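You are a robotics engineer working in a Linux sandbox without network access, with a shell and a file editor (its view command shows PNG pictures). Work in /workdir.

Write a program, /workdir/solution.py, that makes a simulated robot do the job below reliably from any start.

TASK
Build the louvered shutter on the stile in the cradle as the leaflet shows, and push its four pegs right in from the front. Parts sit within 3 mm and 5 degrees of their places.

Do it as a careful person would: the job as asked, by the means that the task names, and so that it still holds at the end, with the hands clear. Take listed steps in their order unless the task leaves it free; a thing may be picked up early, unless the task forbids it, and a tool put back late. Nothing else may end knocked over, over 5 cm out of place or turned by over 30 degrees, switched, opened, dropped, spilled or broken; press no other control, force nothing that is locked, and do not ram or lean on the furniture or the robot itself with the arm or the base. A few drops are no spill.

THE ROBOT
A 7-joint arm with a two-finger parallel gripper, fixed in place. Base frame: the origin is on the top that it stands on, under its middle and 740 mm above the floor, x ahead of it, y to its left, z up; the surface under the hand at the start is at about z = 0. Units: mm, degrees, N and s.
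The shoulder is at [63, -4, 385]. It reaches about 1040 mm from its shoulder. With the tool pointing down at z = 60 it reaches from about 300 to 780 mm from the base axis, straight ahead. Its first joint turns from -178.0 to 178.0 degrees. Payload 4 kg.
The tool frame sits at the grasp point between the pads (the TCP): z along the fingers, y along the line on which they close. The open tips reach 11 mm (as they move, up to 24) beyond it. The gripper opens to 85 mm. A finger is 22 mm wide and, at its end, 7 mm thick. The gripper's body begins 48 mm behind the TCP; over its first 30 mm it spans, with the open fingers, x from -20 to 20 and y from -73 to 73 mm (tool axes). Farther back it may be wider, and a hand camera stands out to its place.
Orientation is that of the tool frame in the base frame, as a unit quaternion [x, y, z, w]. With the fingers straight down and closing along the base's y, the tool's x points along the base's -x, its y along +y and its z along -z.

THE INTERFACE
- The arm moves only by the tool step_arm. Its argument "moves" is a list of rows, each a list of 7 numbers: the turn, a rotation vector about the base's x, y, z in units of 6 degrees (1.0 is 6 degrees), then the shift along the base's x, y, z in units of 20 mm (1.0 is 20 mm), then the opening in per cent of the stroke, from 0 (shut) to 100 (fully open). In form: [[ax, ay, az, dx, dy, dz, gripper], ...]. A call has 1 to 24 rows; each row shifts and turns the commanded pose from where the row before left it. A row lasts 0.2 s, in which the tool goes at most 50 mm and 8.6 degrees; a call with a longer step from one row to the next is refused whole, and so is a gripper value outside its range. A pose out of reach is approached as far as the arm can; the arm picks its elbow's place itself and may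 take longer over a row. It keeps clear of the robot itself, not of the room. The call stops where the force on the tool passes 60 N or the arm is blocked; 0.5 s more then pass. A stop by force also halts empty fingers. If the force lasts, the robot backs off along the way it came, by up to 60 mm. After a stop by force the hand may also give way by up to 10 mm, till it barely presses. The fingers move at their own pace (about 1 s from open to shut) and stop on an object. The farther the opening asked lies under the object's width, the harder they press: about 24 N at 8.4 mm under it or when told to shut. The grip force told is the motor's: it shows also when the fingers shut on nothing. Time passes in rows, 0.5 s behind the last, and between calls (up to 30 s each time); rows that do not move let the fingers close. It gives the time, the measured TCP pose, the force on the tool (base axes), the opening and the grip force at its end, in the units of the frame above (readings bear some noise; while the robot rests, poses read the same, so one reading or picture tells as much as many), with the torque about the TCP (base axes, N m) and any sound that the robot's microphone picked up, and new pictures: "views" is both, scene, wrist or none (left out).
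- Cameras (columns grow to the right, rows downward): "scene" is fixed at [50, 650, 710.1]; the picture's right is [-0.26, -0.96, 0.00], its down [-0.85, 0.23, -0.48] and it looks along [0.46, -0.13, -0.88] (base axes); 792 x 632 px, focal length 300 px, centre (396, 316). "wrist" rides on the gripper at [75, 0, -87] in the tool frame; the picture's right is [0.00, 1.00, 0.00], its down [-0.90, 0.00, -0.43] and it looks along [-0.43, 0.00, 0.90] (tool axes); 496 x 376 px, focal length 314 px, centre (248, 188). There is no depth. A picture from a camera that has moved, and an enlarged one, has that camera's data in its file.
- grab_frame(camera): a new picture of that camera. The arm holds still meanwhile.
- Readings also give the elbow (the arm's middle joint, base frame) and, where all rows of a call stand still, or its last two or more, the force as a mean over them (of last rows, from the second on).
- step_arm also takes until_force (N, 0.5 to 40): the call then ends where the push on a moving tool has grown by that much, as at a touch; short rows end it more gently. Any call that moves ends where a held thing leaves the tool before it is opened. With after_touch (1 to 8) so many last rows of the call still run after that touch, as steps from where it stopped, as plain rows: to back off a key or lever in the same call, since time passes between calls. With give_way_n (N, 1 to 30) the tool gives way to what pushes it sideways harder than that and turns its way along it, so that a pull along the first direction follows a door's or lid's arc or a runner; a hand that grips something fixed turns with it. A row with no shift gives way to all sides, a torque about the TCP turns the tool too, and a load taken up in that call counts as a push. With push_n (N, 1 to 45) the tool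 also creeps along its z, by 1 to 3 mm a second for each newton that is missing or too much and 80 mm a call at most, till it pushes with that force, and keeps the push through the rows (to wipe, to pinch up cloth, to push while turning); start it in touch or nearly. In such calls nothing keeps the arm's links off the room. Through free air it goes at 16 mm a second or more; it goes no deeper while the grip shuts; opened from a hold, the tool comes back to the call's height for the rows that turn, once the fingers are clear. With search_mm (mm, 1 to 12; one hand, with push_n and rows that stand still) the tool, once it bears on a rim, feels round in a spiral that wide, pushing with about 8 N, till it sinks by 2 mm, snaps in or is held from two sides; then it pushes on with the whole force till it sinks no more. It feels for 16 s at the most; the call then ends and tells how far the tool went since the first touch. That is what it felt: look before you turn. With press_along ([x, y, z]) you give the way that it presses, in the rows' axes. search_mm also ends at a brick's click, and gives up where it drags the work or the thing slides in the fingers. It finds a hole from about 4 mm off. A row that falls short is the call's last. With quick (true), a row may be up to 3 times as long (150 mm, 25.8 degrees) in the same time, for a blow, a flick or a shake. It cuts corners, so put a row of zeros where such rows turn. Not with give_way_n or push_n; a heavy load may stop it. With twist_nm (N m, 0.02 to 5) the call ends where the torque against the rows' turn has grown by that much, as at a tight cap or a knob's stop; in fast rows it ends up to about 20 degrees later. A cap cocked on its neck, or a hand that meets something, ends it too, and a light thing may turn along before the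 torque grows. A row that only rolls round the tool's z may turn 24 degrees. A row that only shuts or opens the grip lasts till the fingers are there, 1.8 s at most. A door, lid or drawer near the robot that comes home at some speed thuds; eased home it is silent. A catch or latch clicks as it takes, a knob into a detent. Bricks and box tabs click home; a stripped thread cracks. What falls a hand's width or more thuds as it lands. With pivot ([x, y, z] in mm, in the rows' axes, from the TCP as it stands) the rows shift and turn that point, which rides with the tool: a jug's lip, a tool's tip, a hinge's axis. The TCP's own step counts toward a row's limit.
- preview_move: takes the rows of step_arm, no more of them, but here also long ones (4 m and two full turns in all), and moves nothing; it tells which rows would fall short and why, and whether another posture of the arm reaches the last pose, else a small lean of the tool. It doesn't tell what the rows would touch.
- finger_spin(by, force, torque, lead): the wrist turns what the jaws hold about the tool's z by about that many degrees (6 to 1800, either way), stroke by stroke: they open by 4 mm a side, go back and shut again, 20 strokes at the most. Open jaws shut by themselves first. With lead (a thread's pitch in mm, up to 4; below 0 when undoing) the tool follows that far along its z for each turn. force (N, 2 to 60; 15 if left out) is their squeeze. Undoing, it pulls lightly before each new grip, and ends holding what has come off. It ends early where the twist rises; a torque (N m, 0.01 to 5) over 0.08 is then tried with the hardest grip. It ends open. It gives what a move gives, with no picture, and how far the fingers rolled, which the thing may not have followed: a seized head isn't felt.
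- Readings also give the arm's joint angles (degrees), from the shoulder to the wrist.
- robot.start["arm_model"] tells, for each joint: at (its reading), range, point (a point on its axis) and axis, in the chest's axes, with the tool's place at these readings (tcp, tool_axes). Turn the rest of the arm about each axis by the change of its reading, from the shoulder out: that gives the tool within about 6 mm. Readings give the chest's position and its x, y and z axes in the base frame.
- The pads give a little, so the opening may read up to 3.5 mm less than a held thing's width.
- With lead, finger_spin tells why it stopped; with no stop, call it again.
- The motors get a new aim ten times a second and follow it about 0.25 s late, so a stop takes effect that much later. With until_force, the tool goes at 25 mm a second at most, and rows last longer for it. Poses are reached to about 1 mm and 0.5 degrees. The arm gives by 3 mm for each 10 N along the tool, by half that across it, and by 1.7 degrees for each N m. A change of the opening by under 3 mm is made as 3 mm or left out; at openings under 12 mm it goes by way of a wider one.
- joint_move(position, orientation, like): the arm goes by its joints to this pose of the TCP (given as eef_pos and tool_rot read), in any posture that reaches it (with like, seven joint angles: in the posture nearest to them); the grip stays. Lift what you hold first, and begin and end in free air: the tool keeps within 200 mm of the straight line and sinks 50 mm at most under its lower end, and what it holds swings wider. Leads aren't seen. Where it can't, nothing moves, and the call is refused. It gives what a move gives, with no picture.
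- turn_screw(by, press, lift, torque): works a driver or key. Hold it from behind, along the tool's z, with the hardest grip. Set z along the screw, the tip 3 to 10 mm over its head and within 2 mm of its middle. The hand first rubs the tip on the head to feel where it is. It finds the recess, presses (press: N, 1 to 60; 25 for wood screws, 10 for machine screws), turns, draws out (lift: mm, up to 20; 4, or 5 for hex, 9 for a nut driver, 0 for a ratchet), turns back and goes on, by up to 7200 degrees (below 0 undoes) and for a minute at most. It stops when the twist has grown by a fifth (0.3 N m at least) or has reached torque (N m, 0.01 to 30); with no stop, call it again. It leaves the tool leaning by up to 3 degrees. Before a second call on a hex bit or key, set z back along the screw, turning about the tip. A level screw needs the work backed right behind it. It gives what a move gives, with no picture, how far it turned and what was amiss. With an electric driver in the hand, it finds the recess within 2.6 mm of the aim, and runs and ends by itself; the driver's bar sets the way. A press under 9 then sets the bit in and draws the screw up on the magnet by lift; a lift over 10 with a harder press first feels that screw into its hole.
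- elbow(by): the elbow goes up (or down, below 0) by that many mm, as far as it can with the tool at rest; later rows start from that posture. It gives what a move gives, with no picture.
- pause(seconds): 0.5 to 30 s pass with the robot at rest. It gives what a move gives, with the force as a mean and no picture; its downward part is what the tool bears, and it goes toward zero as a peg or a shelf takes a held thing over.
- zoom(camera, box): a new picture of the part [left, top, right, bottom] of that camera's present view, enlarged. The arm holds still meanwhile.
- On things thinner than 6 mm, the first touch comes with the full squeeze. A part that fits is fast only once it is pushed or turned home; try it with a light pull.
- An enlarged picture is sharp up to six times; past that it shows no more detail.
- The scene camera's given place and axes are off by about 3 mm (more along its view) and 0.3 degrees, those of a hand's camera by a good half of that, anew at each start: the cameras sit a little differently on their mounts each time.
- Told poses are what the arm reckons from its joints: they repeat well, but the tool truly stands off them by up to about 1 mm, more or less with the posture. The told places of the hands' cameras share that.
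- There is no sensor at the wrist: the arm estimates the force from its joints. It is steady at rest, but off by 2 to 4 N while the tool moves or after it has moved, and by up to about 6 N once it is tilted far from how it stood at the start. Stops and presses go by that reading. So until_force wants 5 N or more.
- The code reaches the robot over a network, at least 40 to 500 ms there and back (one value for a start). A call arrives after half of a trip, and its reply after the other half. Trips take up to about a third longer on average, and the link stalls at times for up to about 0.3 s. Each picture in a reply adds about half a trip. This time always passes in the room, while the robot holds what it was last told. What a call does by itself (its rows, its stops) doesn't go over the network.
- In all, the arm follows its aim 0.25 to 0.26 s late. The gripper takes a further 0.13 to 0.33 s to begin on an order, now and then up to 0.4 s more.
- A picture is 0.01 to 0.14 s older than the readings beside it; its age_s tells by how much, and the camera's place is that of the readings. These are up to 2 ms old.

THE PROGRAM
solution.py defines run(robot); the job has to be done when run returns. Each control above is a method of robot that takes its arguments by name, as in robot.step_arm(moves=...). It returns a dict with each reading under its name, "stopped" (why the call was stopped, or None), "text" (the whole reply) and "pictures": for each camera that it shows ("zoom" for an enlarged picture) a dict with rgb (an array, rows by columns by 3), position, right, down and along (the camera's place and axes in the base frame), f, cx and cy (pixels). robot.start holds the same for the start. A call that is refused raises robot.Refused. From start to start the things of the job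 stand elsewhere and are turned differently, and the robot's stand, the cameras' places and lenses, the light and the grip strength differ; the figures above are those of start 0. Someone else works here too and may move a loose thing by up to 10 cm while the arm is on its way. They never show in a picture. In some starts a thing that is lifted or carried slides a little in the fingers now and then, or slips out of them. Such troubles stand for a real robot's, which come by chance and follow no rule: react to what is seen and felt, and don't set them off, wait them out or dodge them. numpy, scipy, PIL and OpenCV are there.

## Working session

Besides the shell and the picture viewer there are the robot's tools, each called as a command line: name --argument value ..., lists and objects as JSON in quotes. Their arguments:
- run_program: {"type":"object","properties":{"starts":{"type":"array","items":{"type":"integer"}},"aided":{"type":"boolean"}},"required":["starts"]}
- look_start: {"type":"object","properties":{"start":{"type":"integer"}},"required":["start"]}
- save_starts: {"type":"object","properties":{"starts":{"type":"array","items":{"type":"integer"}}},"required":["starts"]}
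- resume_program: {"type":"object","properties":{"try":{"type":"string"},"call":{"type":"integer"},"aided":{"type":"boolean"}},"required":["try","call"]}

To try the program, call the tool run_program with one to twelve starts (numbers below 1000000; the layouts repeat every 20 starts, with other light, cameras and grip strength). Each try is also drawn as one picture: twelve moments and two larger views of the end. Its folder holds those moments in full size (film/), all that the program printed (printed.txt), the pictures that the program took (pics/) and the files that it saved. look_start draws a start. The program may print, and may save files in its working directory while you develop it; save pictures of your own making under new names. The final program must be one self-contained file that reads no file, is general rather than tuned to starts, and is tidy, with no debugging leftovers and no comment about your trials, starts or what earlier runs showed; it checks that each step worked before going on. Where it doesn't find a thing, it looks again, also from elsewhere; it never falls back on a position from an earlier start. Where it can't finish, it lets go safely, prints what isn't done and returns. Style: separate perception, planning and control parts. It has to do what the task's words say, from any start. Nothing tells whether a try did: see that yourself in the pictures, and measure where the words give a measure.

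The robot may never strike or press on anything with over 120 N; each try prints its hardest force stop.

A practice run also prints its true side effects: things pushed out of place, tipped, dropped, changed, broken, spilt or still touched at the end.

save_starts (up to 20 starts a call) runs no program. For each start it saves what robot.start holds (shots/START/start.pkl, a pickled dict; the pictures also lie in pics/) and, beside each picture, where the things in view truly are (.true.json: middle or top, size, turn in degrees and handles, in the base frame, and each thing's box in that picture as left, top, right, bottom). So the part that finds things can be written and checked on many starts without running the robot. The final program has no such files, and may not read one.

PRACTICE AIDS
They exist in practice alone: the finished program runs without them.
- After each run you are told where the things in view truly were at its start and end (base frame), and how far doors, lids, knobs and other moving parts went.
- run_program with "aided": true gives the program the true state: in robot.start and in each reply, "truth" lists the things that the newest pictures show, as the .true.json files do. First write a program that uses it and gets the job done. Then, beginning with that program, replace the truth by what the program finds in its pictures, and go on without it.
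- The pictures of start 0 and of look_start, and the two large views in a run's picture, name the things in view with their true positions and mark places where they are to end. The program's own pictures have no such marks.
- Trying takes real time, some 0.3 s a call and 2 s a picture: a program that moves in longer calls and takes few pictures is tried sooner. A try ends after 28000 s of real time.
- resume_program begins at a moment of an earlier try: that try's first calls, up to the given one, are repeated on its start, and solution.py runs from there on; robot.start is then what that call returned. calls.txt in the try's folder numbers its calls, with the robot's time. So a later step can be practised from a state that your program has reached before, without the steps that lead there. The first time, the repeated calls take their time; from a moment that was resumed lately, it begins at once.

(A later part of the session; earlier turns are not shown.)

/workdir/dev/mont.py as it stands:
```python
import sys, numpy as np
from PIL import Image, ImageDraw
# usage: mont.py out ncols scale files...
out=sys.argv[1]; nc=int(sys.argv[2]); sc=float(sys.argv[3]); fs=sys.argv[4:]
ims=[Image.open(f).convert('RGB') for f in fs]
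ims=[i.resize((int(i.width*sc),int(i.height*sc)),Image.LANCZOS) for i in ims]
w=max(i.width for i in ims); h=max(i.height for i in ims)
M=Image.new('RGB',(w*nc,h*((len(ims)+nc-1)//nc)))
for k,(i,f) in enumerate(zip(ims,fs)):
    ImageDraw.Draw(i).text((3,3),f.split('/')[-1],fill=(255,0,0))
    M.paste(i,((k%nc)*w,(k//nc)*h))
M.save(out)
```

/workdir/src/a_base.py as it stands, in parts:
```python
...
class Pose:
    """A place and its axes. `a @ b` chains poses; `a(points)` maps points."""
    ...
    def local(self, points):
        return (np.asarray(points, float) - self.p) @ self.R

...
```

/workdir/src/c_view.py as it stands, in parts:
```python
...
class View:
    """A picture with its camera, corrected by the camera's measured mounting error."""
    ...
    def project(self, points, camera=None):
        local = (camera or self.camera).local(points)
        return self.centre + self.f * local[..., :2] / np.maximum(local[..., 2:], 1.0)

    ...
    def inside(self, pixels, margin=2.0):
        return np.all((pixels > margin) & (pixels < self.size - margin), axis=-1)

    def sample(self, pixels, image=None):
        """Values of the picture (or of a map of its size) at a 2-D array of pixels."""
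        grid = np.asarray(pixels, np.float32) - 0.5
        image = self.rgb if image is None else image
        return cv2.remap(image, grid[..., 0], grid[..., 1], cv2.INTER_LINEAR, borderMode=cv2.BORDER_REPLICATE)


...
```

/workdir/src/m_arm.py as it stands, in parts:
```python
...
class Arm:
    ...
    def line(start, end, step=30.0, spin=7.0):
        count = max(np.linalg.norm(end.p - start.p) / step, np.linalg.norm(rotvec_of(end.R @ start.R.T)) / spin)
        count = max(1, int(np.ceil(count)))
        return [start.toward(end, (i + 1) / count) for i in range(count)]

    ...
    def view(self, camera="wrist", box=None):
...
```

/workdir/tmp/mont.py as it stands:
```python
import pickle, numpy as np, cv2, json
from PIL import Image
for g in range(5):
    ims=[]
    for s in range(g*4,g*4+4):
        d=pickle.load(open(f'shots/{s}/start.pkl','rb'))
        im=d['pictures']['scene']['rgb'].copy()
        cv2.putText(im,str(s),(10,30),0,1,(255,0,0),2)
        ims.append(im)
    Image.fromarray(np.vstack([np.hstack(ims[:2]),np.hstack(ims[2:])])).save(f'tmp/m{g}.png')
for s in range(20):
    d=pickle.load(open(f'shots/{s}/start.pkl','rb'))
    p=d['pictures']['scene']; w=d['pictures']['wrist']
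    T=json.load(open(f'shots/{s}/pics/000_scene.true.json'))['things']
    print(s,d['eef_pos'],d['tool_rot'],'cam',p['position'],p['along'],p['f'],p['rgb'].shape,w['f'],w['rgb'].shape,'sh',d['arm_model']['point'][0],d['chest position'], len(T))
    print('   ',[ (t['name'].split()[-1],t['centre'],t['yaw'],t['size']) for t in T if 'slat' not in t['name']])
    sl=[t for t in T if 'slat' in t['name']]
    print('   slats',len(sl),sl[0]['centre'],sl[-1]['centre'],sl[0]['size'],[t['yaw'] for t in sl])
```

```bash
cd /workdir; cat src/a_base.py src/b_parts.py src/c_view.py
```

```text
"""Builds a louvered shutter on the cradled stile and pins it with four pegs.

Lengths are in mm and angles in degrees, in the robot's base frame unless a
name says otherwise. The file has four parts: geometry, perception, planning
and control; the job itself comes last.
"""
import itertools

import cv2
import numpy as np
from scipy.optimize import least_squares
from scipy.spatial.transform import Rotation

# =============================================================================
# Geometry
# =============================================================================

EX, EY, EZ = np.eye(3)


def unit(vector):
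    vector = np.asarray(vector, float)
    return vector / np.linalg.norm(vector, axis=-1, keepdims=True)


def sin(angle):
    return np.sin(np.radians(angle))


def cos(angle):
    return np.cos(np.radians(angle))


def heading(angle):
    """The level unit vector at this bearing."""
    return np.array([cos(angle), sin(angle), 0.0])


def bearing(vector):
    return float(np.degrees(np.arctan2(vector[1], vector[0])))


def angle_between(first, second):
    return float(np.degrees(np.arccos(np.clip(unit(first) @ unit(second), -1, 1))))


def turn(rotvec):
    """The rotation matrix of a rotation vector."""
    return Rotation.from_rotvec(np.asarray(rotvec, float), degrees=True).as_matrix()


def rotvec_of(matrix):
    return Rotation.from_matrix(matrix).as_rotvec(degrees=True)


def axes_from(z_axis, y_hint):
    """Right-handed axes, as columns, with this z and a y nearest to the hint."""
    z_axis = unit(z_axis)
    y_axis = unit(y_hint - z_axis * (z_axis @ y_hint))
    return np.column_stack([np.cross(y_axis, z_axis), y_axis, z_axis])


class Pose:
    """A place and its axes. `a @ b` chains poses; `a(points)` maps points."""

    def __init__(self, position=(0, 0, 0), axes=None):
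        self.p = np.array(position, float)
        self.R = np.eye(3) if axes is None else np.array(axes, float)

    x = property(lambda self: self.R[:, 0])
    y = property(lambda self: self.R[:, 1])
    z = property(lambda self: self.R[:, 2])

    def __call__(self, points):
        return np.asarray(points, float) @ self.R.T + self.p

    def __matmul__(self, other):
        return Pose(self(other.p), self.R @ other.R)

    def inverse(self):
        return Pose(-self.p @ self.R, self.R.T)

    def local(self, points):
        return (np.asarray(points, float) - self.p) @ self.R

    def shifted(self, shift):
        return Pose(self.p + shift, self.R)

    def turned(self, rotvec, about=None):
        """This pose turned about a point, by default its own origin."""
        about = self.p if about is None else about
        rotation = turn(rotvec)
        return Pose(about + rotation @ (self.p - about), rotation @ self.R)

    def nudged(self, change):
        """This pose after a shift and a turn (six numbers) in its own axes."""
        return self @ Pose(change[:3], turn(change[3:]))

    def toward(self, other, share):
        return Pose(self.p + share * (other.p - self.p),
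                    turn(share * rotvec_of(other.R @ self.R.T)) @ self.R)


# The parts. A stile's frame has x along it, z up and its origin in the middle
# of the slotted face; a slat's or rail's has z along it, y across its width.
STILE_LENGTH, STILE_WIDTH, STILE_HEIGHT = 390.0, 30.0, 36.0
STILE_TOP = 54.0
SLOT_X = (np.arange(10) - 4.5) * 29.0
SLOT_ANGLE, SLOT_LENGTH, SLOT_WIDTH = 35.0, 32.7, 6.6
MORTISE_X, MORTISE_LENGTH, MORTISE_WIDTH = np.array([-172.0, 172.0]), 28.7, 10.6
SLAT_LENGTH, SLAT_WIDTH, SLAT_THICKNESS = 147.0, 32.0, 6.0
CHAMFER = 1.5

# =============================================================================
# Perception
# =============================================================================


class View:
    """A picture with its camera, corrected by the camera's measured mounting error."""

    def __init__(self, picture, mount=Pose()):
        self.picture = picture
        self.rgb = np.asarray(picture["rgb"], np.float32)
        self.told = Pose(picture["position"], axes_from(picture["along"], np.asarray(picture["down"])))
        self.camera = self.told @ mount
        self.f = picture["f"]
        self.centre = np.array([picture["cx"], picture["cy"]])
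        self.size = np.array(self.rgb.shape[1::-1])

    def project(self, points, camera=None):
        local = (camera or self.camera).local(points)
        return self.centre + self.f * local[..., :2] / np.maximum(local[..., 2:], 1.0)

    def rays(self, pixels):
        flat = (np.asarray(pixels, float) - self.centre) / self.f
        return np.concatenate([flat, np.ones_like(flat[..., :1])], axis=-1) @ self.camera.R.T

    def on_level(self, pixels, height):
        rays = self.rays(pixels)
        return self.camera.p + rays * (height - self.camera.p[2]) / rays[..., 2:]

    def inside(self, pixels, margin=2.0):
        return np.all((pixels > margin) & (pixels < self.size - margin), axis=-1)

    def sample(self, pixels, image=None):
        """Values of the picture (or of a map of its size) at a 2-D array of pixels."""
        grid = np.asarray(pixels, np.float32) - 0.5
        image = self.rgb if image is None else image
        return cv2.remap(image, grid[..., 0], grid[..., 1], cv2.INTER_LINEAR, borderMode=cv2.BORDER_REPLICATE)


class Outline:
    """Sample points along the borders of flat faces, in a part's own frame.

    Each point has the direction of its border, the direction in which it leaves
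    the face, the face's normal and a polarity: 1 where the face is brighter than
    what lies beyond it, -1 where it is darker, 0 where either may be.
    """

    def __init__(self, rows):
        self.rows = np.asarray(rows, float).reshape(-1, 13)
        self.points, self.along, self.outward, self.normal = (self.rows[:, i:i + 3] for i in range(0, 12, 3))
        self.polarity = self.rows[:, 12]

    def __add__(self, other):
        return Outline(np.vstack([self.rows, other.rows]))

    def where(self, keep):
        return Outline(self.rows[keep])

    @staticmethod
    def border(start, end, outward, normal, polarity=0, spacing=2.0):
        start, end = np.asarray(start, float), np.asarray(end, float)
        length = np.linalg.norm(end - start)
        inset = min(1.0, 0.25 * length)
        steps = np.linspace(inset, length - inset, max(3, int(length / spacing)))
        along = (end - start) / length
        return Outline([[*(start + step * along), *along, *outward, *normal, polarity] for step in steps])

    @staticmethod
    def rectangle(centre, half_a, half_b, polarity=0, spacing=2.0, hole=False):
        """A face, or a hole in a face, whose normal is half_a x half_b."""
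        centre, half_a, half_b = (np.asarray(v, float) for v in (centre, half_a, half_b))
        normal = unit(np.cross(half_a, half_b))
        outline = Outline([])
        for out, side in ((half_a, half_b), (-half_a, half_b), (half_b, half_a), (-half_b, half_a)):
            outward = unit(-out if hole else out)
            outline += Outline.border(centre + out - side, centre + out + side, outward, normal, polarity, spacing)
        return outline


class EdgeMatches:
    """Where the borders of an outline, expected at a pose, really lie in a view."""

    MIN_CONTRAST = 3.0

    def __init__(self, view, outline, pose, reach, hidden=None):
        points = pose(outline.points)
        pixels = view.project(points)
        sight = unit(view.camera.p - points)
        keep = view.inside(pixels, 3) & (np.sum(sight * (outline.normal @ pose.R.T), axis=1) > 0.12)
        if hidden is not None:
            keep &= ~hidden(view, points)
        self.view, self.expected = view, int(keep.sum())
        outline, points, pixels = outline.where(keep), points[keep], pixels[keep]
        self.outline, self.found, self.across, self.scale = outline, pixels, pixels, np.ones(len(points))
        if self.expected:
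            self._search(pose, points, pixels, reach)

    def _search(self, pose, points, pixels, reach):
        view, outline = self.view, self.outline
        along = unit(view.project(points + outline.along @ pose.R.T) - pixels)
        across = along[:, ::-1] * [1, -1]
        outward = view.project(points + outline.outward @ pose.R.T) - pixels
        across *= np.where(np.sum(across * outward, axis=1) < 0, -1, 1)[:, None]
        scale = view.f / view.camera.local(points)[:, 2]
        span = max(2.0, reach * np.median(scale))
        offsets = np.arange(-np.ceil(span) - 2, np.ceil(span) + 2.1, 0.5)
        line = pixels[:, None] + offsets[None, :, None] * across[:, None]
        width = np.clip(0.6 * np.median(scale), 0.7, 4.0)
        profile = np.mean([view.sample(line + k * width * along[:, None]) for k in (-1, -0.5, 0, 0.5, 1)], axis=0)
        slope = cv2.GaussianBlur(np.gradient(profile, 0.5, axis=1), (7, 1), 1.2)
        strength = np.linalg.norm(slope, axis=2) / np.sqrt(3)
        agrees = -slope.sum(axis=2) * outline.polarity[:, None] >= 0
        score = np.where(agrees & view.inside(line, 1), strength, 0.0)
        peaks = np.zeros_like(score, bool)
        peaks[:, 2:-2] = (score[:, 2:-2] >= score[:, 1:-3]) & (score[:, 2:-2] > score[:, 3:-1])
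        merit = np.where(peaks, np.sqrt(score) * np.exp(-0.5 * (offsets / span) ** 2), 0.0)
        best = np.clip(merit.argmax(axis=1), 1, len(offsets) - 2)
        rows = np.arange(len(best))
        before, top, after = (strength[rows, best + k] for k in (-1, 0, 1))
        shift = np.clip(0.5 * (before - after) / np.minimum(before - 2 * top + after, -1e-6), -1, 1)
        good = (merit[rows, best] > 0) & (top > self.MIN_CONTRAST)
        self.found = (pixels + (offsets[best] + 0.5 * shift)[:, None] * across)[good]
        self.outline, self.across, self.scale = outline.where(good), across[good], scale[good]

    def misses(self, pose, camera=None):
        """How far, in pixels, each border point at this pose lies from its match."""
        pixels = self.view.project(pose(self.outline.points), camera)
        return np.sum((pixels - self.found) * self.across, axis=1)


class Fit:
    """A part's pose, refined from a guess until its outline lies on the pictures' edges.

    `freedom` gives, for the part's three shifts and three turns, how far the
    guess may be off; zero holds that coordinate. `support` is the share of the
    visible outline that ends up on an edge.
    """

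    def __init__(self, views, outline, guess, freedom, reaches=(4.0, 2.0, 0.8), hidden=None):
        freedom = np.asarray(freedom, float)
        free = freedom > 0
        change = np.zeros(6)
        self.pose, self.support, self.count, self.matches = guess, 0.0, 0, []
        for reach in reaches:
            self.matches = [EdgeMatches(view, outline, self.pose, reach, hidden) for view in views]
            if sum(len(m.found) for m in self.matches) < 8:
                return
            noise = np.concatenate([np.maximum(0.4, 0.12 * reach * m.scale) for m in self.matches])

            def residuals(values):
                change[free] = values
                pose = guess.nudged(change)
                misses = np.concatenate([m.misses(pose) for m in self.matches]) / noise
                return np.concatenate([np.sign(misses) * np.sqrt(np.log1p(misses ** 2)), values / freedom[free]])

            change[free] = least_squares(residuals, change[free], x_scale=freedom[free], max_nfev=25).x
            self.pose = guess.nudged(change)
        self.close = [np.abs(m.misses(self.pose)) < np.maximum(0.9, 0.25 * m.scale) for m in self.matches]
        self.count = int(sum(close.sum() for close in self.close))
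        self.support = self.count / max(1, sum(m.expected for m in self.matches))
```

```bash
cd /workdir; cat src/k_kin.py src/m_arm.py dev/dbg.py dev/env.py dev/exp1.py
```

```text
class Kinematics:
    """The arm as a ball shoulder, an elbow and a ball wrist."""

    SWIVELS = np.arange(-60.0, 61.0, 7.5)
    LIMIT_MARGIN = np.array([5.0, 5.0, 10.0, 4.0, 10.0, 5.0, 8.0])

    def __init__(self, start):
        model = start["arm_model"]
        points = np.array(model["point"]) + start["chest position"]
        tcp = np.array(model["tcp"]) + start["chest position"]
        self.shoulder = np.array([points[0, 0], points[0, 1], points[1, 2]])
        self.upper_arm = np.linalg.norm(points[3] - points[1])
        self.forearm = np.linalg.norm(points[5] - points[3])
        self.hand = np.linalg.norm(tcp - points[5])
        self.limits = np.array(model["range"])

    def forward(self, joints):
        """Elbows, wrists, TCPs and tool axes for rows of joint angles."""
        q = np.atleast_2d(joints) * [1, 1, -1, 1, -1, 1, -1]
        upper = Rotation.from_euler("ZYZ", q[:, :3], degrees=True)
        fore = upper * Rotation.from_euler("Y", q[:, 3:4], degrees=True)
        tool = fore * Rotation.from_euler("ZYZ", q[:, 4:] + [0, 0, 180], degrees=True)
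        elbow = self.shoulder + self.upper_arm * upper.apply(EZ)
        wrist = elbow + self.forearm * fore.apply(EZ)
        return elbow, wrist, wrist + self.hand * tool.apply(EZ), tool.as_matrix()

    def postures(self, pose):
        """Joint angles that reach the pose well inside the limits, easiest first, and their costs."""
        reach = pose.p - self.hand * pose.z - self.shoulder
        span = np.linalg.norm(reach)
        bend = (span ** 2 - self.upper_arm ** 2 - self.forearm ** 2) / (2 * self.upper_arm * self.forearm)
        if not -1 < bend < cos(14) or np.hypot(*reach[:2]) < 150:
            return np.empty((0, 7)), np.empty(0)
        line = reach / span
        rise = unit(EZ - line * line[2])
        out = np.outer(cos(self.SWIVELS), rise) + np.outer(sin(self.SWIVELS), np.cross(line, rise))
        along = (self.upper_arm ** 2 - self.forearm ** 2 + span ** 2) / (2 * span)
        elbow = along * line + np.sqrt(self.upper_arm ** 2 - along ** 2) * out
        upper, fore = unit(elbow), unit(reach - elbow)
        hinge = unit(np.cross(upper, fore))
        shoulder_axes = np.stack([np.cross(hinge, upper), hinge, upper], axis=2)
        fore_axes = np.stack([np.cross(hinge, fore), hinge, fore], axis=2)
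        wrist_axes = fore_axes.transpose(0, 2, 1) @ pose.R @ np.diag([-1.0, -1.0, 1.0])
        shoulder = min(self._ball_angles(shoulder_axes), key=lambda q: np.abs(q[:, 2]).min())
        elbow_angle = np.full((len(upper), 1), np.degrees(np.arccos(bend)))
        joints = np.vstack([np.hstack([shoulder, elbow_angle, wrist]) for wrist in self._ball_angles(wrist_axes)])
        joints = (joints * [1, 1, -1, 1, -1, 1, -1] + 180) % 360 - 180
        room = np.minimum(joints - self.limits[:, 0], self.limits[:, 1] - joints) - self.LIMIT_MARGIN
        cost = (np.abs(np.tile(self.SWIVELS, 2)) / 30 + np.abs(joints[:, 4]) / 120
                + np.abs(joints[:, 6]) / 360 + (np.clip(1 - room / 15, 0, 1) ** 2).sum(axis=1))
        order = [i for i in np.argsort(cost) if room[i].min() > 0]
        return joints[order], cost[order]

    @staticmethod
    def _ball_angles(axes):
        """Both sets of z-y-z angles for each of these rotation matrices."""
        first = np.arctan2(axes[:, 1, 2], axes[:, 0, 2])
        second = np.arccos(np.clip(axes[:, 2, 2], -1, 1))
        third = np.arctan2(axes[:, 2, 1], -axes[:, 2, 0])
        angles = np.degrees(np.column_stack([first, second, third]))
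        flipped = (angles * [1, -1, 1] + [360, 180, 360]) % 360 - 180
        return angles, flipped


# =============================================================================
# Control
# =============================================================================


class Arm:
    """The robot, with a record of the pose and the opening last asked of it."""

    STROKE = 85.0

    def __init__(self, robot):
        self.robot = robot
        self.reading = robot.start
        self.aim = self.pose
        self.opening = self.STROKE
        self.mount = Pose()

    @property
    def pose(self):
        return Pose(self.reading["eef_pos"], Rotation.from_quat(self.reading["tool_rot"]).as_matrix())

    @property
    def joints(self):
        return np.array(self.reading["joint angles"], float)

    @property
    def force(self):
        return np.array(self.reading["ft_force"], float)

    @property
    def width(self):
        return self.reading["width"]

    def _row(self, start, end):
        return [*rotvec_of(end.R @ start.R.T) / 6, *(end.p - start.p) / 20, 100 * self.opening / self.STROKE]

    def follow(self, poses, **options):
        """One row to each pose in turn. False if the robot stopped on the way."""
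        for first in range(0, len(poses), 24):
            batch = [self.aim] + list(poses[first:first + 24])
            rows = [[float(v) for v in self._row(a, b)] for a, b in zip(batch, batch[1:])]
            self.reading = self.robot.step_arm(moves=rows, **options)
            if self.reading["stopped"]:
                self.aim = self.pose
                return False
            self.aim = batch[-1]
        return True

    @staticmethod
    def line(start, end, step=30.0, spin=7.0):
        count = max(np.linalg.norm(end.p - start.p) / step, np.linalg.norm(rotvec_of(end.R @ start.R.T)) / spin)
        count = max(1, int(np.ceil(count)))
        return [start.toward(end, (i + 1) / count) for i in range(count)]

    def move(self, *poses, step=30.0, **options):
        """Along straight lines through the poses."""
        stops = [self.aim, *poses]
        return self.follow([p for a, b in zip(stops, stops[1:]) for p in self.line(a, b, step)], **options)

    def swing(self, pose, joints):
        """By the joints to the pose, in the posture nearest to the one given."""
        self.reading = self.robot.joint_move(position=pose.p.tolist(), like=[float(q) for q in joints],
                                             orientation=Rotation.from_matrix(pose.R).as_quat().tolist())
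        self.aim = self.pose if self.reading["stopped"] else pose
        return not self.reading["stopped"]

    def set_opening(self, opening):
        self.opening = opening
        self.follow([self.aim])
        return self.width

    def view(self, camera="wrist", box=None):
        if box is None:
            picture = self.robot.grab_frame(camera=camera)["pictures"][camera]
        else:
            picture = self.robot.zoom(camera=camera, box=[int(round(v)) for v in box])["pictures"]["zoom"]
        return View(picture, self.mount if camera == "wrist" else Pose())


import pickle, os
from PIL import Image
np.set_printoptions(precision=2, suppress=True, linewidth=170)
def draw_fit(fit, name, scale=1):
    ims=[]
    for m,c in zip(fit.matches, getattr(fit,'close',[None]*9)):
        im=cv2.resize(m.view.rgb.astype(np.uint8),None,fx=scale,fy=scale,interpolation=cv2.INTER_CUBIC)
        if len(m.found):
            px=m.view.project(fit.pose(m.outline.points))
            for i,(p,f) in enumerate(zip(px,m.found)):
                ok=c is None or c[i]
                cv2.circle(im,tuple(np.round((f*scale-0.5)*16).astype(int)),16,(0,255,0) if ok else (255,0,0),-1,cv2.LINE_AA,4)
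                if not ok: cv2.circle(im,tuple(np.round((p*scale-0.5)*16).astype(int)),12,(0,0,255),-1,cv2.LINE_AA,4)
        ims.append(im)
    if ims: Image.fromarray(np.hstack(ims)).save(name+'.png')
def save_view(v,name,**extra):
    pickle.dump(dict(v.picture,**extra),open(name+'.pkl','wb'))
def show(v,name): Image.fromarray(v.rgb.astype(np.uint8)).save(name+'.png')
def pp(P,ref=None):
    R=P.R if ref is None else ref.R.T@P.R
    p=P.p if ref is None else ref.local(P.p)
    return f'{np.round(p,2)} rv {np.round(rotvec_of(R),2)}'
def load_pic(path):
    import json
    d=json.load(open(path[:-4]+'.json')); d={k:(np.array(v) if isinstance(v,list) else v) for k,v in d.items()}
    d['rgb']=np.array(Image.open(path).convert('RGB')); return d
import glob,sys,time
for f in sorted(glob.glob('/workdir/src/*.py'))+['/workdir/dev/dbg.py']: exec(compile(open(f).read(),f,'exec'))
def stile_outline():
    o=Outline([])
    for x in SLOT_X: o+=Outline.rectangle([x,0,0],heading(35)*SLOT_LENGTH/2,heading(125)*SLOT_WIDTH/2,1,hole=True)
    for x in MORTISE_X: o+=Outline.rectangle([x,0,0],EX*MORTISE_LENGTH/2,EY*MORTISE_WIDTH/2,1,hole=True)
    return o
# slat frame: origin at the tip, z up along it, x = face normal toward camera, y width
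SL=Outline.rectangle([3,0,73.5],EY*16,EZ*72,0)
def run(robot):
    arm=Arm(robot); kin=Kinematics(robot.start)
    def swing(P):
        J,c=kin.postures(P); t=arm.reading['time']
        ok=arm.swing(P,J[0]); print('swing',J[0],'->',arm.joints,ok,'dt',round(arm.reading['time']-t,1),'err',pp(arm.pose,P))
    swing(Pose([230,260,200],axes_from(-EZ,-EY)).turned(EY*10))
    v=arm.view(); f=Fit([v],stile_outline(),Pose([165,210,54],turn(EZ*90)),[5,5,5,0,0,2]); stile=f.pose; print('stile',pp(stile),f.support)
    slats=[t for t in robot.start['truth'] if 'slat' in t['name']]
    beta=35
    for k,si in enumerate((3,4,5)):
        t=slats[si]; s=-heading(t['yaw']-90); top=np.array(t['centre'])-73.5*s
        z=cos(beta)*s-sin(beta)*EZ; x=sin(beta)*s+cos(beta)*EZ; R=np.column_stack([x,np.cross(z,x),z])
        G=Pose(top+s*(18-25.6)+EZ*(2.5+22.5-15),R)
        lying=Pose(top+147*s,np.column_stack([EZ,np.cross(-s,EZ),-s]))
        arm.set_opening(44)
        arm.move(arm.aim.shifted(EZ*max(0,280-arm.aim.p[2])))
        swing(G.shifted(EZ*200)); arm.move(G.shifted(EZ*25)); arm.move(G,step=8); print('at',pp(arm.pose,G),arm.force)
        print('grip',arm.set_opening(0),arm.reading['grip_force']); held=arm.pose.inverse()@lying
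        arm.move(G.shifted(EZ*200))
        slot=stile@Pose([SLOT_X[3+k],0,0],turn(EZ*(35-90)))
        H=slot.shifted(EZ*6)@held.inverse()
        swing(H.shifted(EZ*150)); arm.move(H.shifted(slot.y*-40+slot.x*30+EZ*20))
        v=arm.view(); show(v,f'h{k}'); 
        fs=Fit([v],SL,arm.pose@held,[3,2,3,1,3,0]); print('slat',pp(fs.pose,arm.pose@held),fs.support); draw_fit(fs,f'hf{k}')
        v2=arm.view(box=[248-100,0,248+100,152]); fs=Fit([v,v2],SL,fs.pose,[3,2,3,1,3,0]); print('slat',pp(fs.pose,arm.pose@held),fs.support); draw_fit(fs,f'hf{k}')
        held=arm.pose.inverse()@fs.pose
        f=Fit([v],stile_outline(),stile,[3,3,3,0,0,1]); print('stile',pp(f.pose,stile),f.support)
        slot=f.pose@Pose([SLOT_X[3+k],0,0],turn(EZ*(35-90)))
        H=slot.shifted(EZ*3)@held.inverse()
        arm.move(H.shifted(EZ*20)); arm.move(H,step=8); print('tip',pp(arm.pose@held,slot))
        show(arm.view(box=[248-60,0,248+60,91]),f'a{k}')
        depth=(-16,-5,-9)[k]
        ok=arm.move(H.shifted(EZ*(depth-3)),step=2,until_force=6); print('down',ok,arm.reading['stopped'],pp(arm.pose@held,slot),arm.force)
        show(arm.view(box=[248-60,0,248+60,91]),f'b{k}')
        arm.set_opening(37); 
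        v=arm.view(); show(v,f'c{k}'); fs=Fit([v],SL,arm.pose@held,[3,2,6,1,4,0],reaches=(6,3,1)); print('released',pp(fs.pose,slot),fs.support)
        arm.move(arm.aim.shifted(-arm.aim.z*40))
    arm.move(arm.aim.shifted(EZ*60))
    swing(Pose([200,200,270],axes_from(-EZ,-EY)).turned(EY*10))
    v=arm.view(); show(v,'top'); save_view(v,'top')
    cam=View(robot.start['pictures']['scene']); u=cam.project(stile([-29,0,70]))
    show(arm.view('scene',[u[0]-66,u[1]-53,u[0]+66,u[1]+53]),'scene')
    print([t for t in robot.grab_frame(camera='scene')['truth'] if t['centre'][2]>40])
```

View /workdir/start0/pics/000_scene.png

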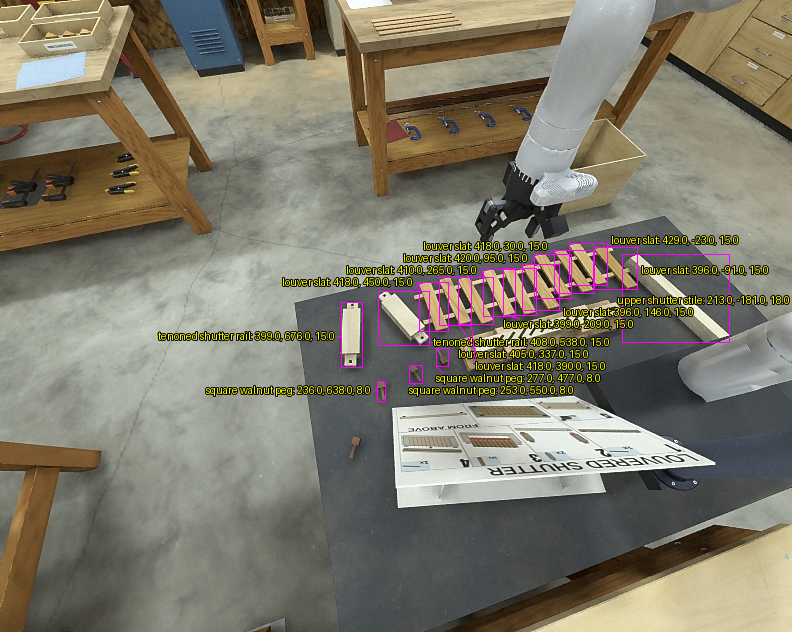

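View /workdir/start0/pics/000_wrist.png

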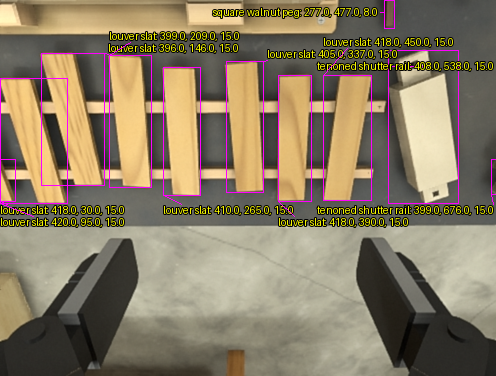

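```bash
cd /workdir; python3 dev/mont.py tmp/g.png 3 0.6 runs/011_start{1,3,9,12,17,19}/g0.png; python3 dev/mont.py tmp/g1.png 3 0.6 runs/011_start{1,3,9,12,17,19}/g1.png; cat dev/exp2.py; ls runs/007_start16 runs/006_start16; ls pics
```

```text
import time
def run(robot):
    t0=time.time()
    arm=Arm(robot); kin=Kinematics(robot.start)
    cam=View(robot.start['pictures']['scene'])
    b=bearing(cam.camera.p-kin.shoulder); b=float(np.clip(b,-60,60))
    P=Pose(kin.shoulder*[1,1,0]+heading(b)*480+EZ*330,axes_from(-EZ,heading(b-90)))
    J,c=kin.postures(P); arm.swing(P,J[0]); print('swing',arm.reading['time'],time.time()-t0)
    arm.set_opening(36)
    for k in range(2):
        sight=unit((cam.camera.p-P.p)*[1,1,0])
        y=np.cross(EZ,sight) if k==0 else sight
        if y@arm.aim.y<0: y=-y
        tgt=Pose(P.p,axes_from(-EZ,y)); arm.move(tgt)
        u=cam.project(arm.pose([0,0,-60])); h=cam.f*130/np.linalg.norm(cam.camera.p-P.p)
        t1=time.time(); v=arm.view('scene',[max(0,u[0]-h*1.25),max(0,u[1]-h),min(792,u[0]+h*1.25),min(632,u[1]+h)]); print('zoom',time.time()-t1)
        save_view(v,f'g{k}',tcp=arm.pose.p,R=arm.pose.R); show(v,f'g{k}')
    t1=time.time(); v=arm.view(); print('wrist',time.time()-t1)
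    t1=time.time(); s1=arm.reading['time']; robot.pause(seconds=20); print('pause20',time.time()-t1)
    t1=time.time(); arm.move(arm.aim.shifted(EZ*-100),step=5); print('20 rows',time.time()-t1)
    t1=time.time(); arm.move(arm.aim.shifted(EZ*5),step=5); print('1 row',time.time()-t1)
    print('total',time.time()-t0,arm.reading['time'], 'wall',time.time()%10000)
runs/006_start16:
calls.txt
film
film.png
peg.pkl
peg.png
pegz.pkl
pegz.png
pics
printed.txt
rail.pkl
rail.png
railz0.pkl
railz0.png
railz1.pkl
railz1.png
solution.py
st2.pkl
st2.png
u0.pkl
u0.png
uz0.pkl
uz0.png
uz1.pkl
uz1.png
uz2.pkl
uz2.png
uz3.pkl
uz3.png
uz4.pkl
uz4.png

runs/007_start16:
calls.txt
film
film.png
peg_a.pkl
peg_a.png
peg_b0.pkl
peg_b0.png
peg_b1.pkl
peg_b1.png
peg_held.pkl
peg_held.png
peg_pre.pkl
peg_pre.png
pics
printed.txt
rail_a.pkl
rail_a.png
rail_b0.pkl
rail_b0.png
rail_b1.pkl
rail_b1.png
rail_held.pkl
rail_held.png
rail_pre.pkl
rail_pre.png
slat_a.pkl
slat_a.png
slat_b0.pkl
slat_b0.png
slat_b1.pkl
slat_b1.png
slat_held.pkl
slat_held.png
slat_pre.pkl
slat_pre.png
solution.py
```

View /workdir/tmp/g.png

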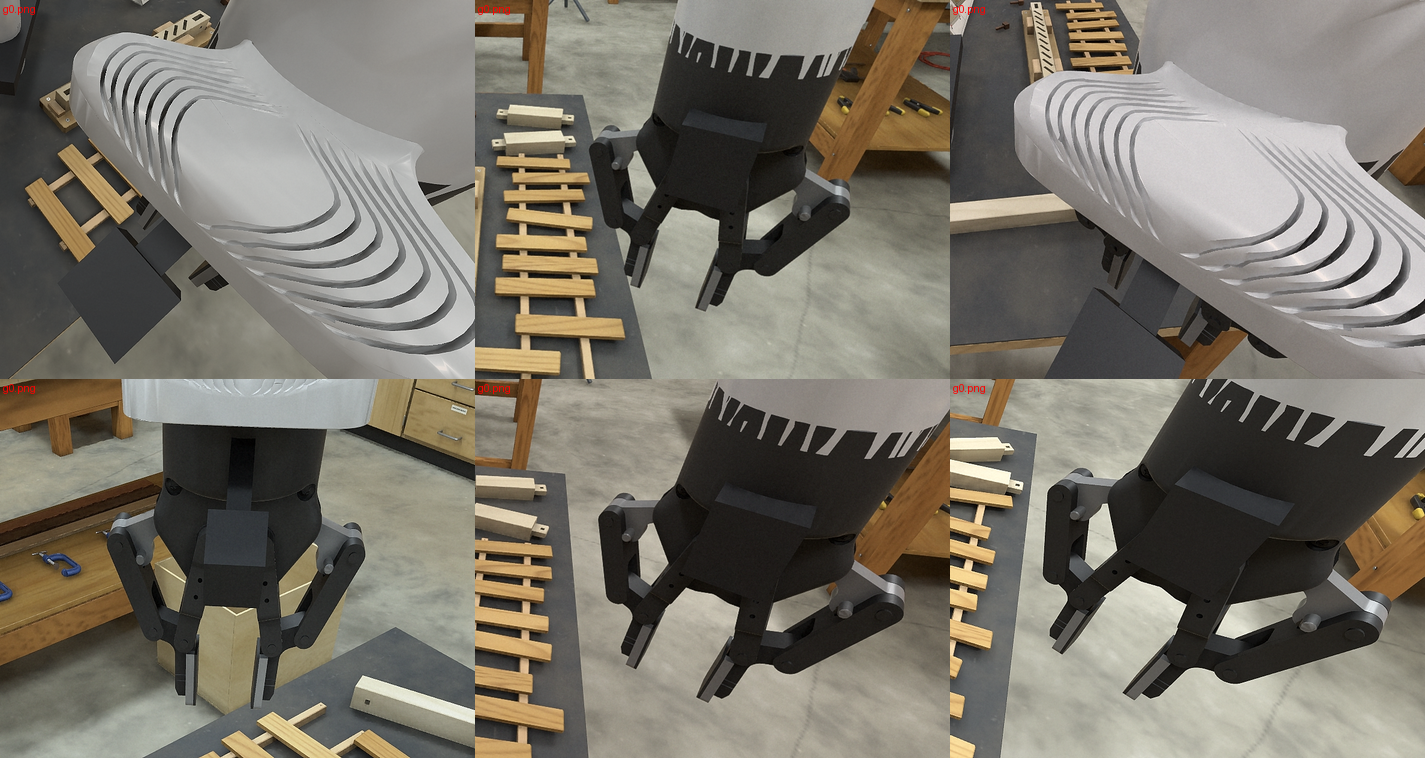

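View /workdir/tmp/g1.png

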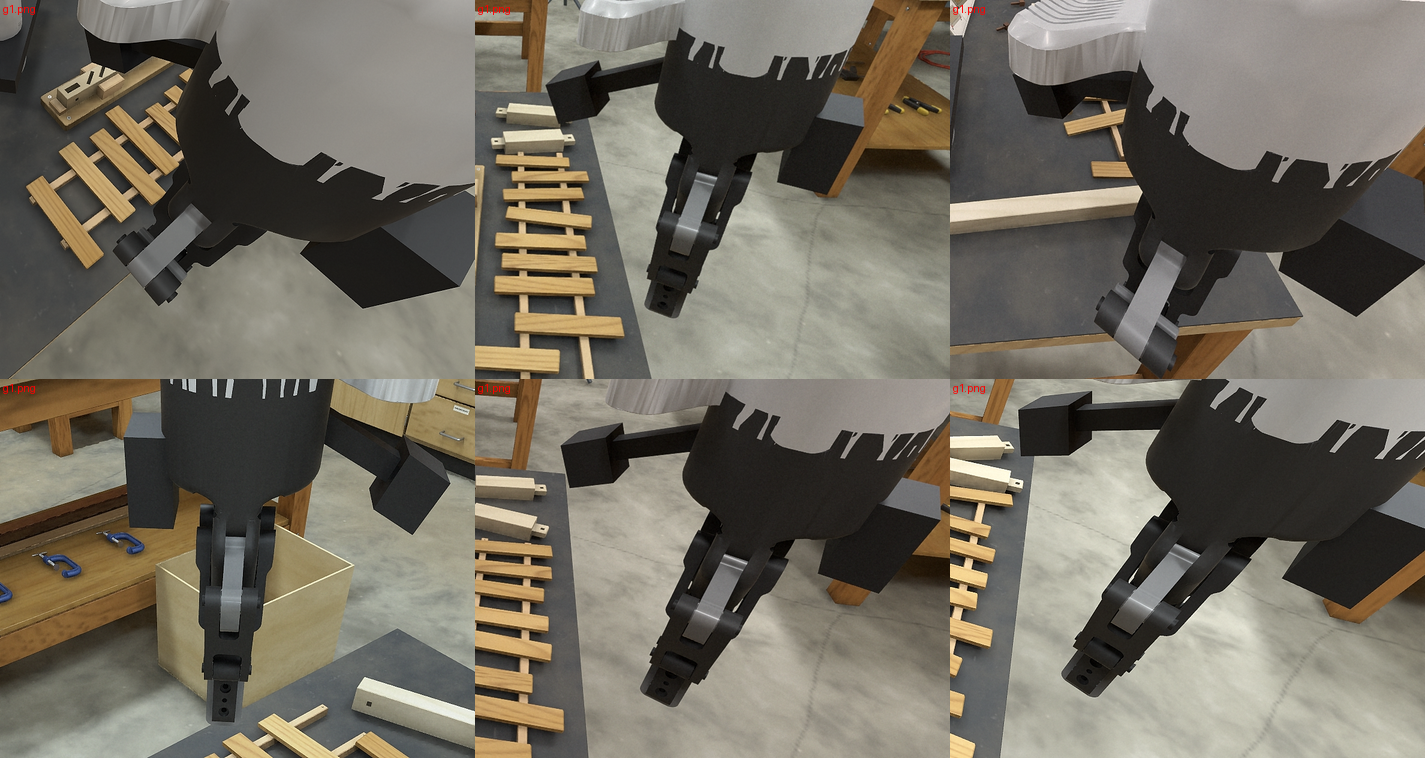

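```bash
cd /workdir; python3 dev/mont.py tmp/p.png 3 1 runs/006_start16/{rail,railz0,railz1,peg,pegz,st2}.png runs/007_start16/{rail_b0,rail_b1,rail_held,peg_b0,peg_b1,peg_held}.png
```

```text
(no output)
```

View /workdir/tmp/p.png

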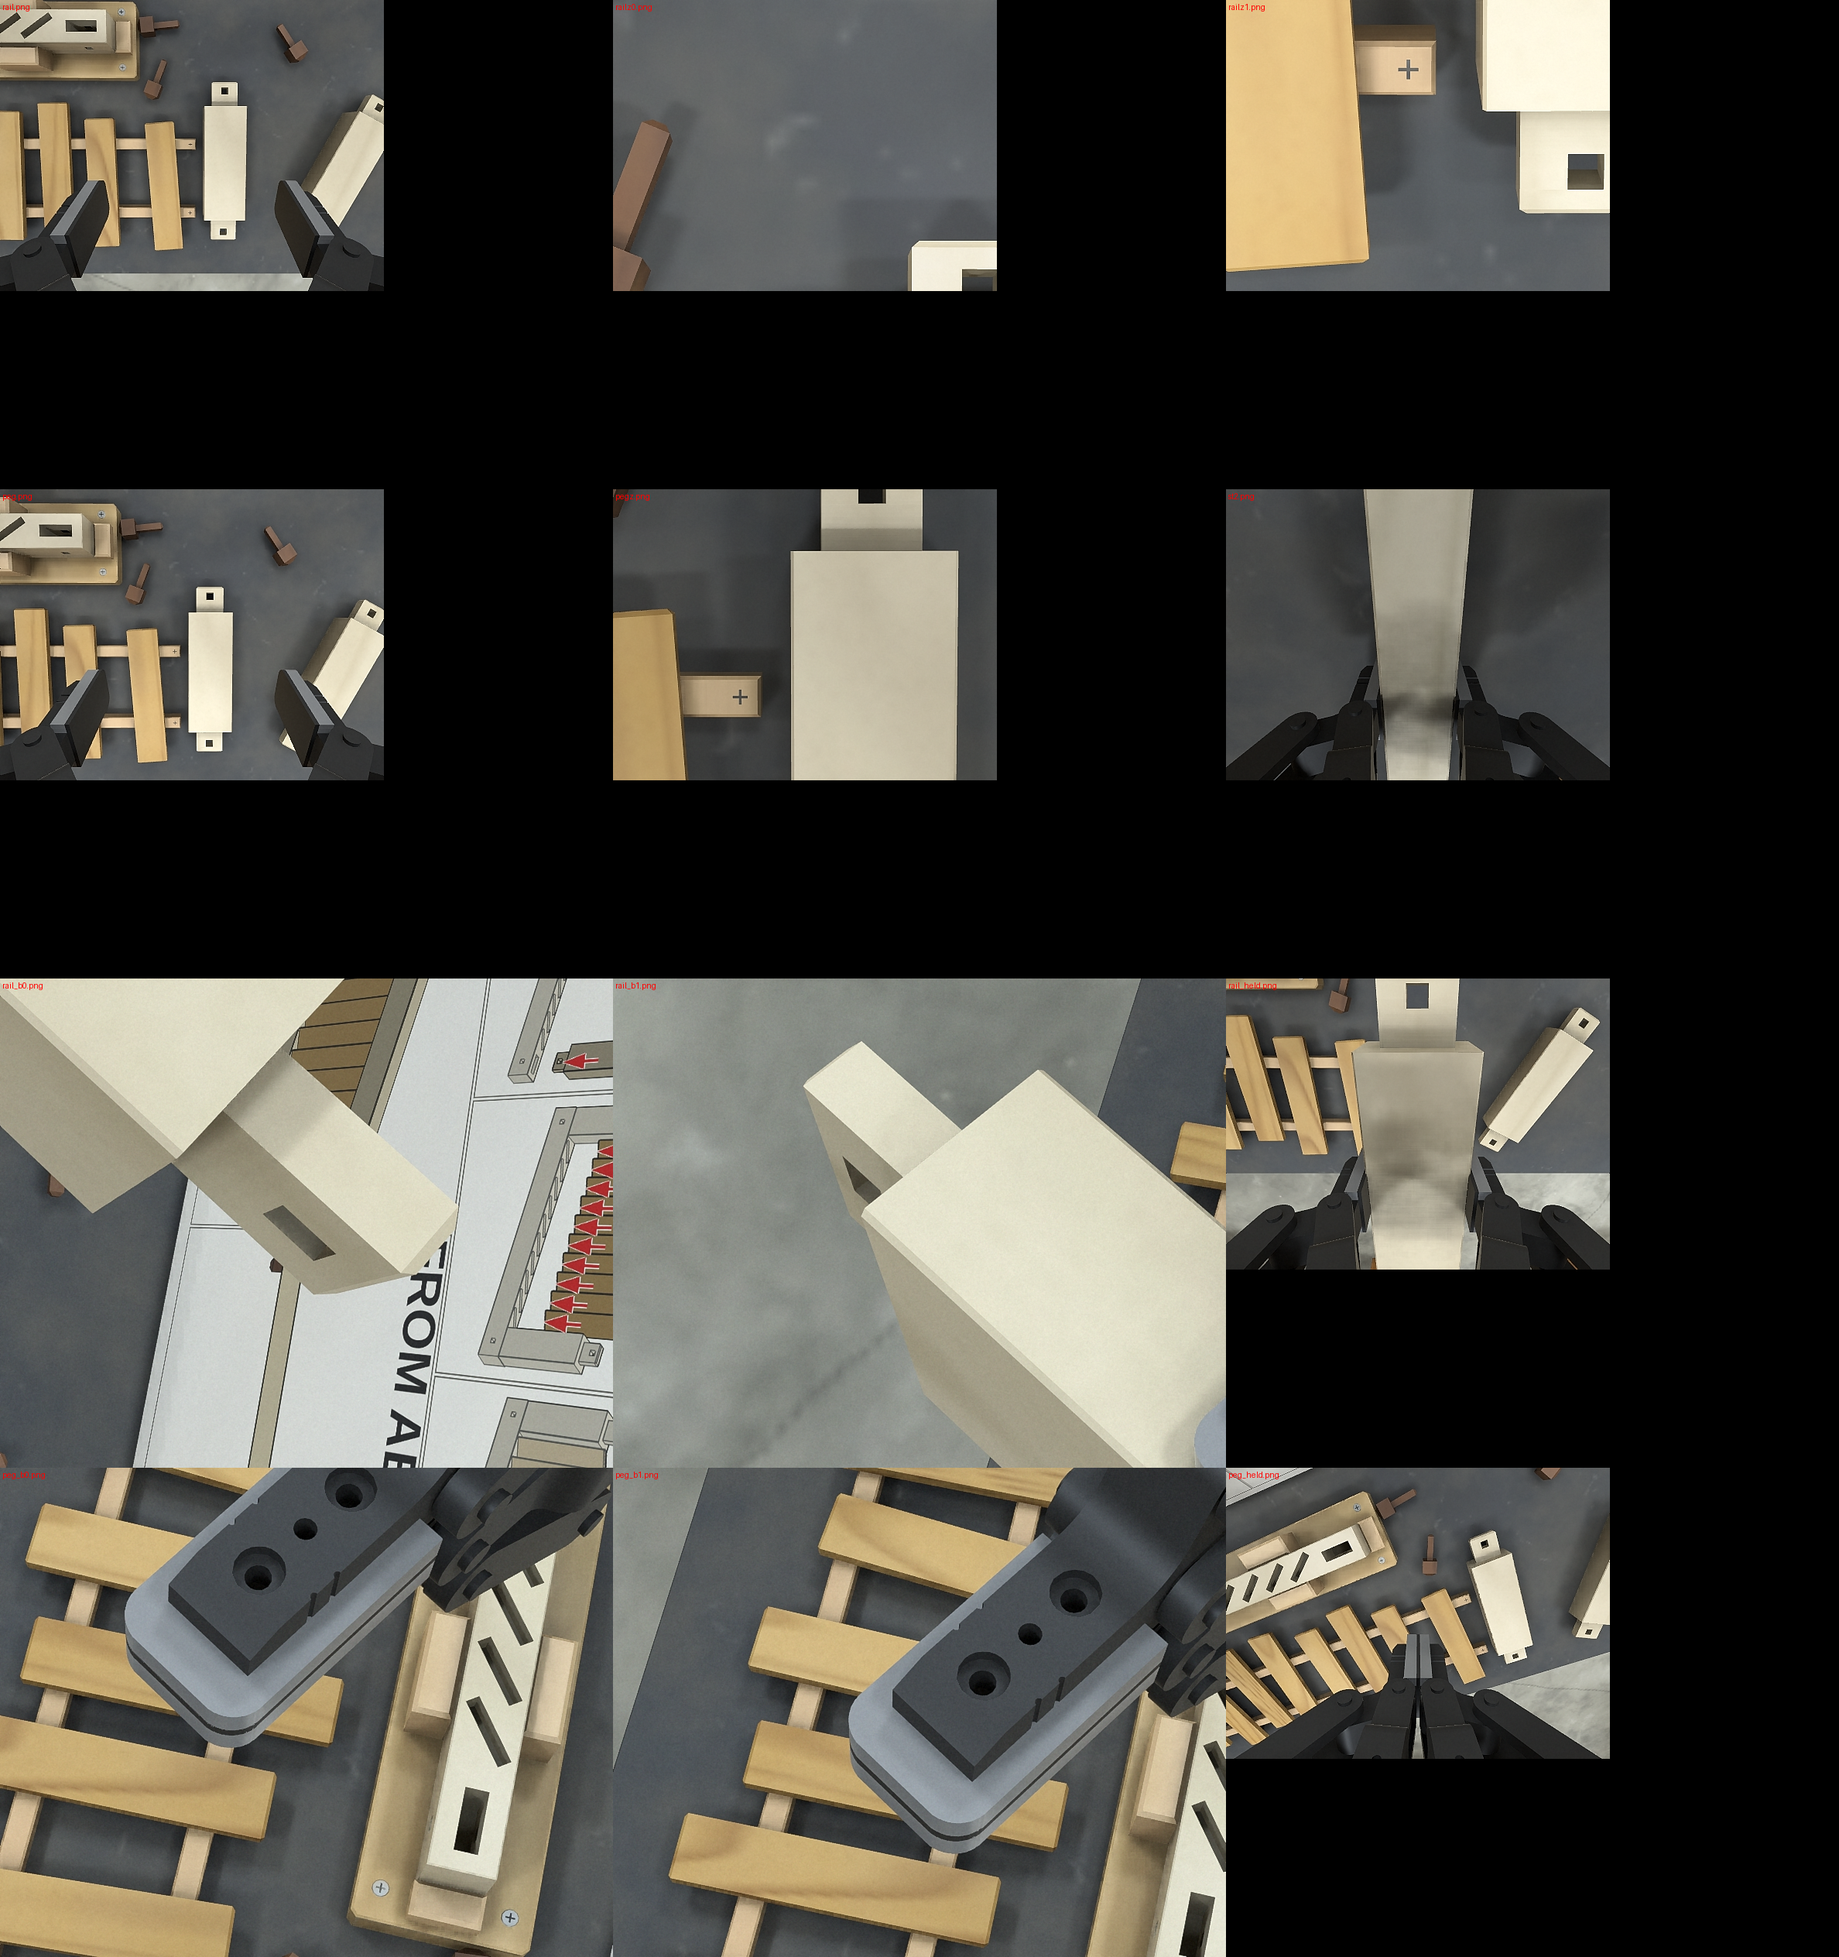

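```bash
cd /workdir; cat > dev/ortho.py <<'EOF'
exec(open('/workdir/dev/env.py').read())
def ortho(view,origin,a,b,ra,rb,res,grid=10,name=None,lab=20):
    A=np.arange(ra[0],ra[1],1/res)+0.5/res; B=np.arange(rb[0],rb[1],1/res)+0.5/res
    P=origin+A[None,:,None]*a+B[:,None,None]*b
    px=view.project(P); im=view.sample(px); im[~view.inside(px,0)]=0
    im=np.ascontiguousarray(np.clip(im,0,255).astype(np.uint8)); ov=im.copy()
    for g in np.arange(np.ceil(ra[0]/grid)*grid,ra[1],grid):
        x=int((g-ra[0])*res); cv2.line(ov,(x,0),(x,im.shape[0]),(255,0,0) if g==0 else (0,255,255),1)
        if g%lab==0: cv2.putText(im,'%d'%g,(x+1,10),0,0.35,(255,0,0),1); cv2.putText(ov,'%d'%g,(x+1,10),0,0.35,(255,0,0),1)
    for g in np.arange(np.ceil(rb[0]/grid)*grid,rb[1],grid):
        y=int((g-rb[0])*res); cv2.line(ov,(0,y),(im.shape[1],y),(255,0,0) if g==0 else (0,255,255),1)
        if g%lab==0: cv2.putText(im,'%d'%g,(0,y-1),0,0.35,(255,0,0),1); cv2.putText(ov,'%d'%g,(0,y-1),0,0.35,(255,0,0),1)
    im=cv2.addWeighted(im,0.7,ov,0.3,0)
    if name: Image.fromarray(im).save(name)
    return im
EOF
cat > tmp/t.py <<'EOF'
exec(open('/workdir/dev/ortho.py').read())
ims=[]
for k in (0,1):
    d=pickle.load(open(f'runs/011_start12/g{k}.pkl','rb')); v=View(d); v.rgb=255*(v.rgb/255)**0.6; T=Pose(d['tcp'],d['R'])
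    print(T.local(v.camera.p))
    ims.append(ortho(v,T.p,T.y if k==0 else T.x,T.z,(-110,110),(-190,40),4))
Image.fromarray(np.hstack(ims)).save('tmp/o.png')
EOF
python3 tmp/t.py
```

```text
[ 342.4     2.19 -220.33]
[   0.43  342.68 -219.23]
```

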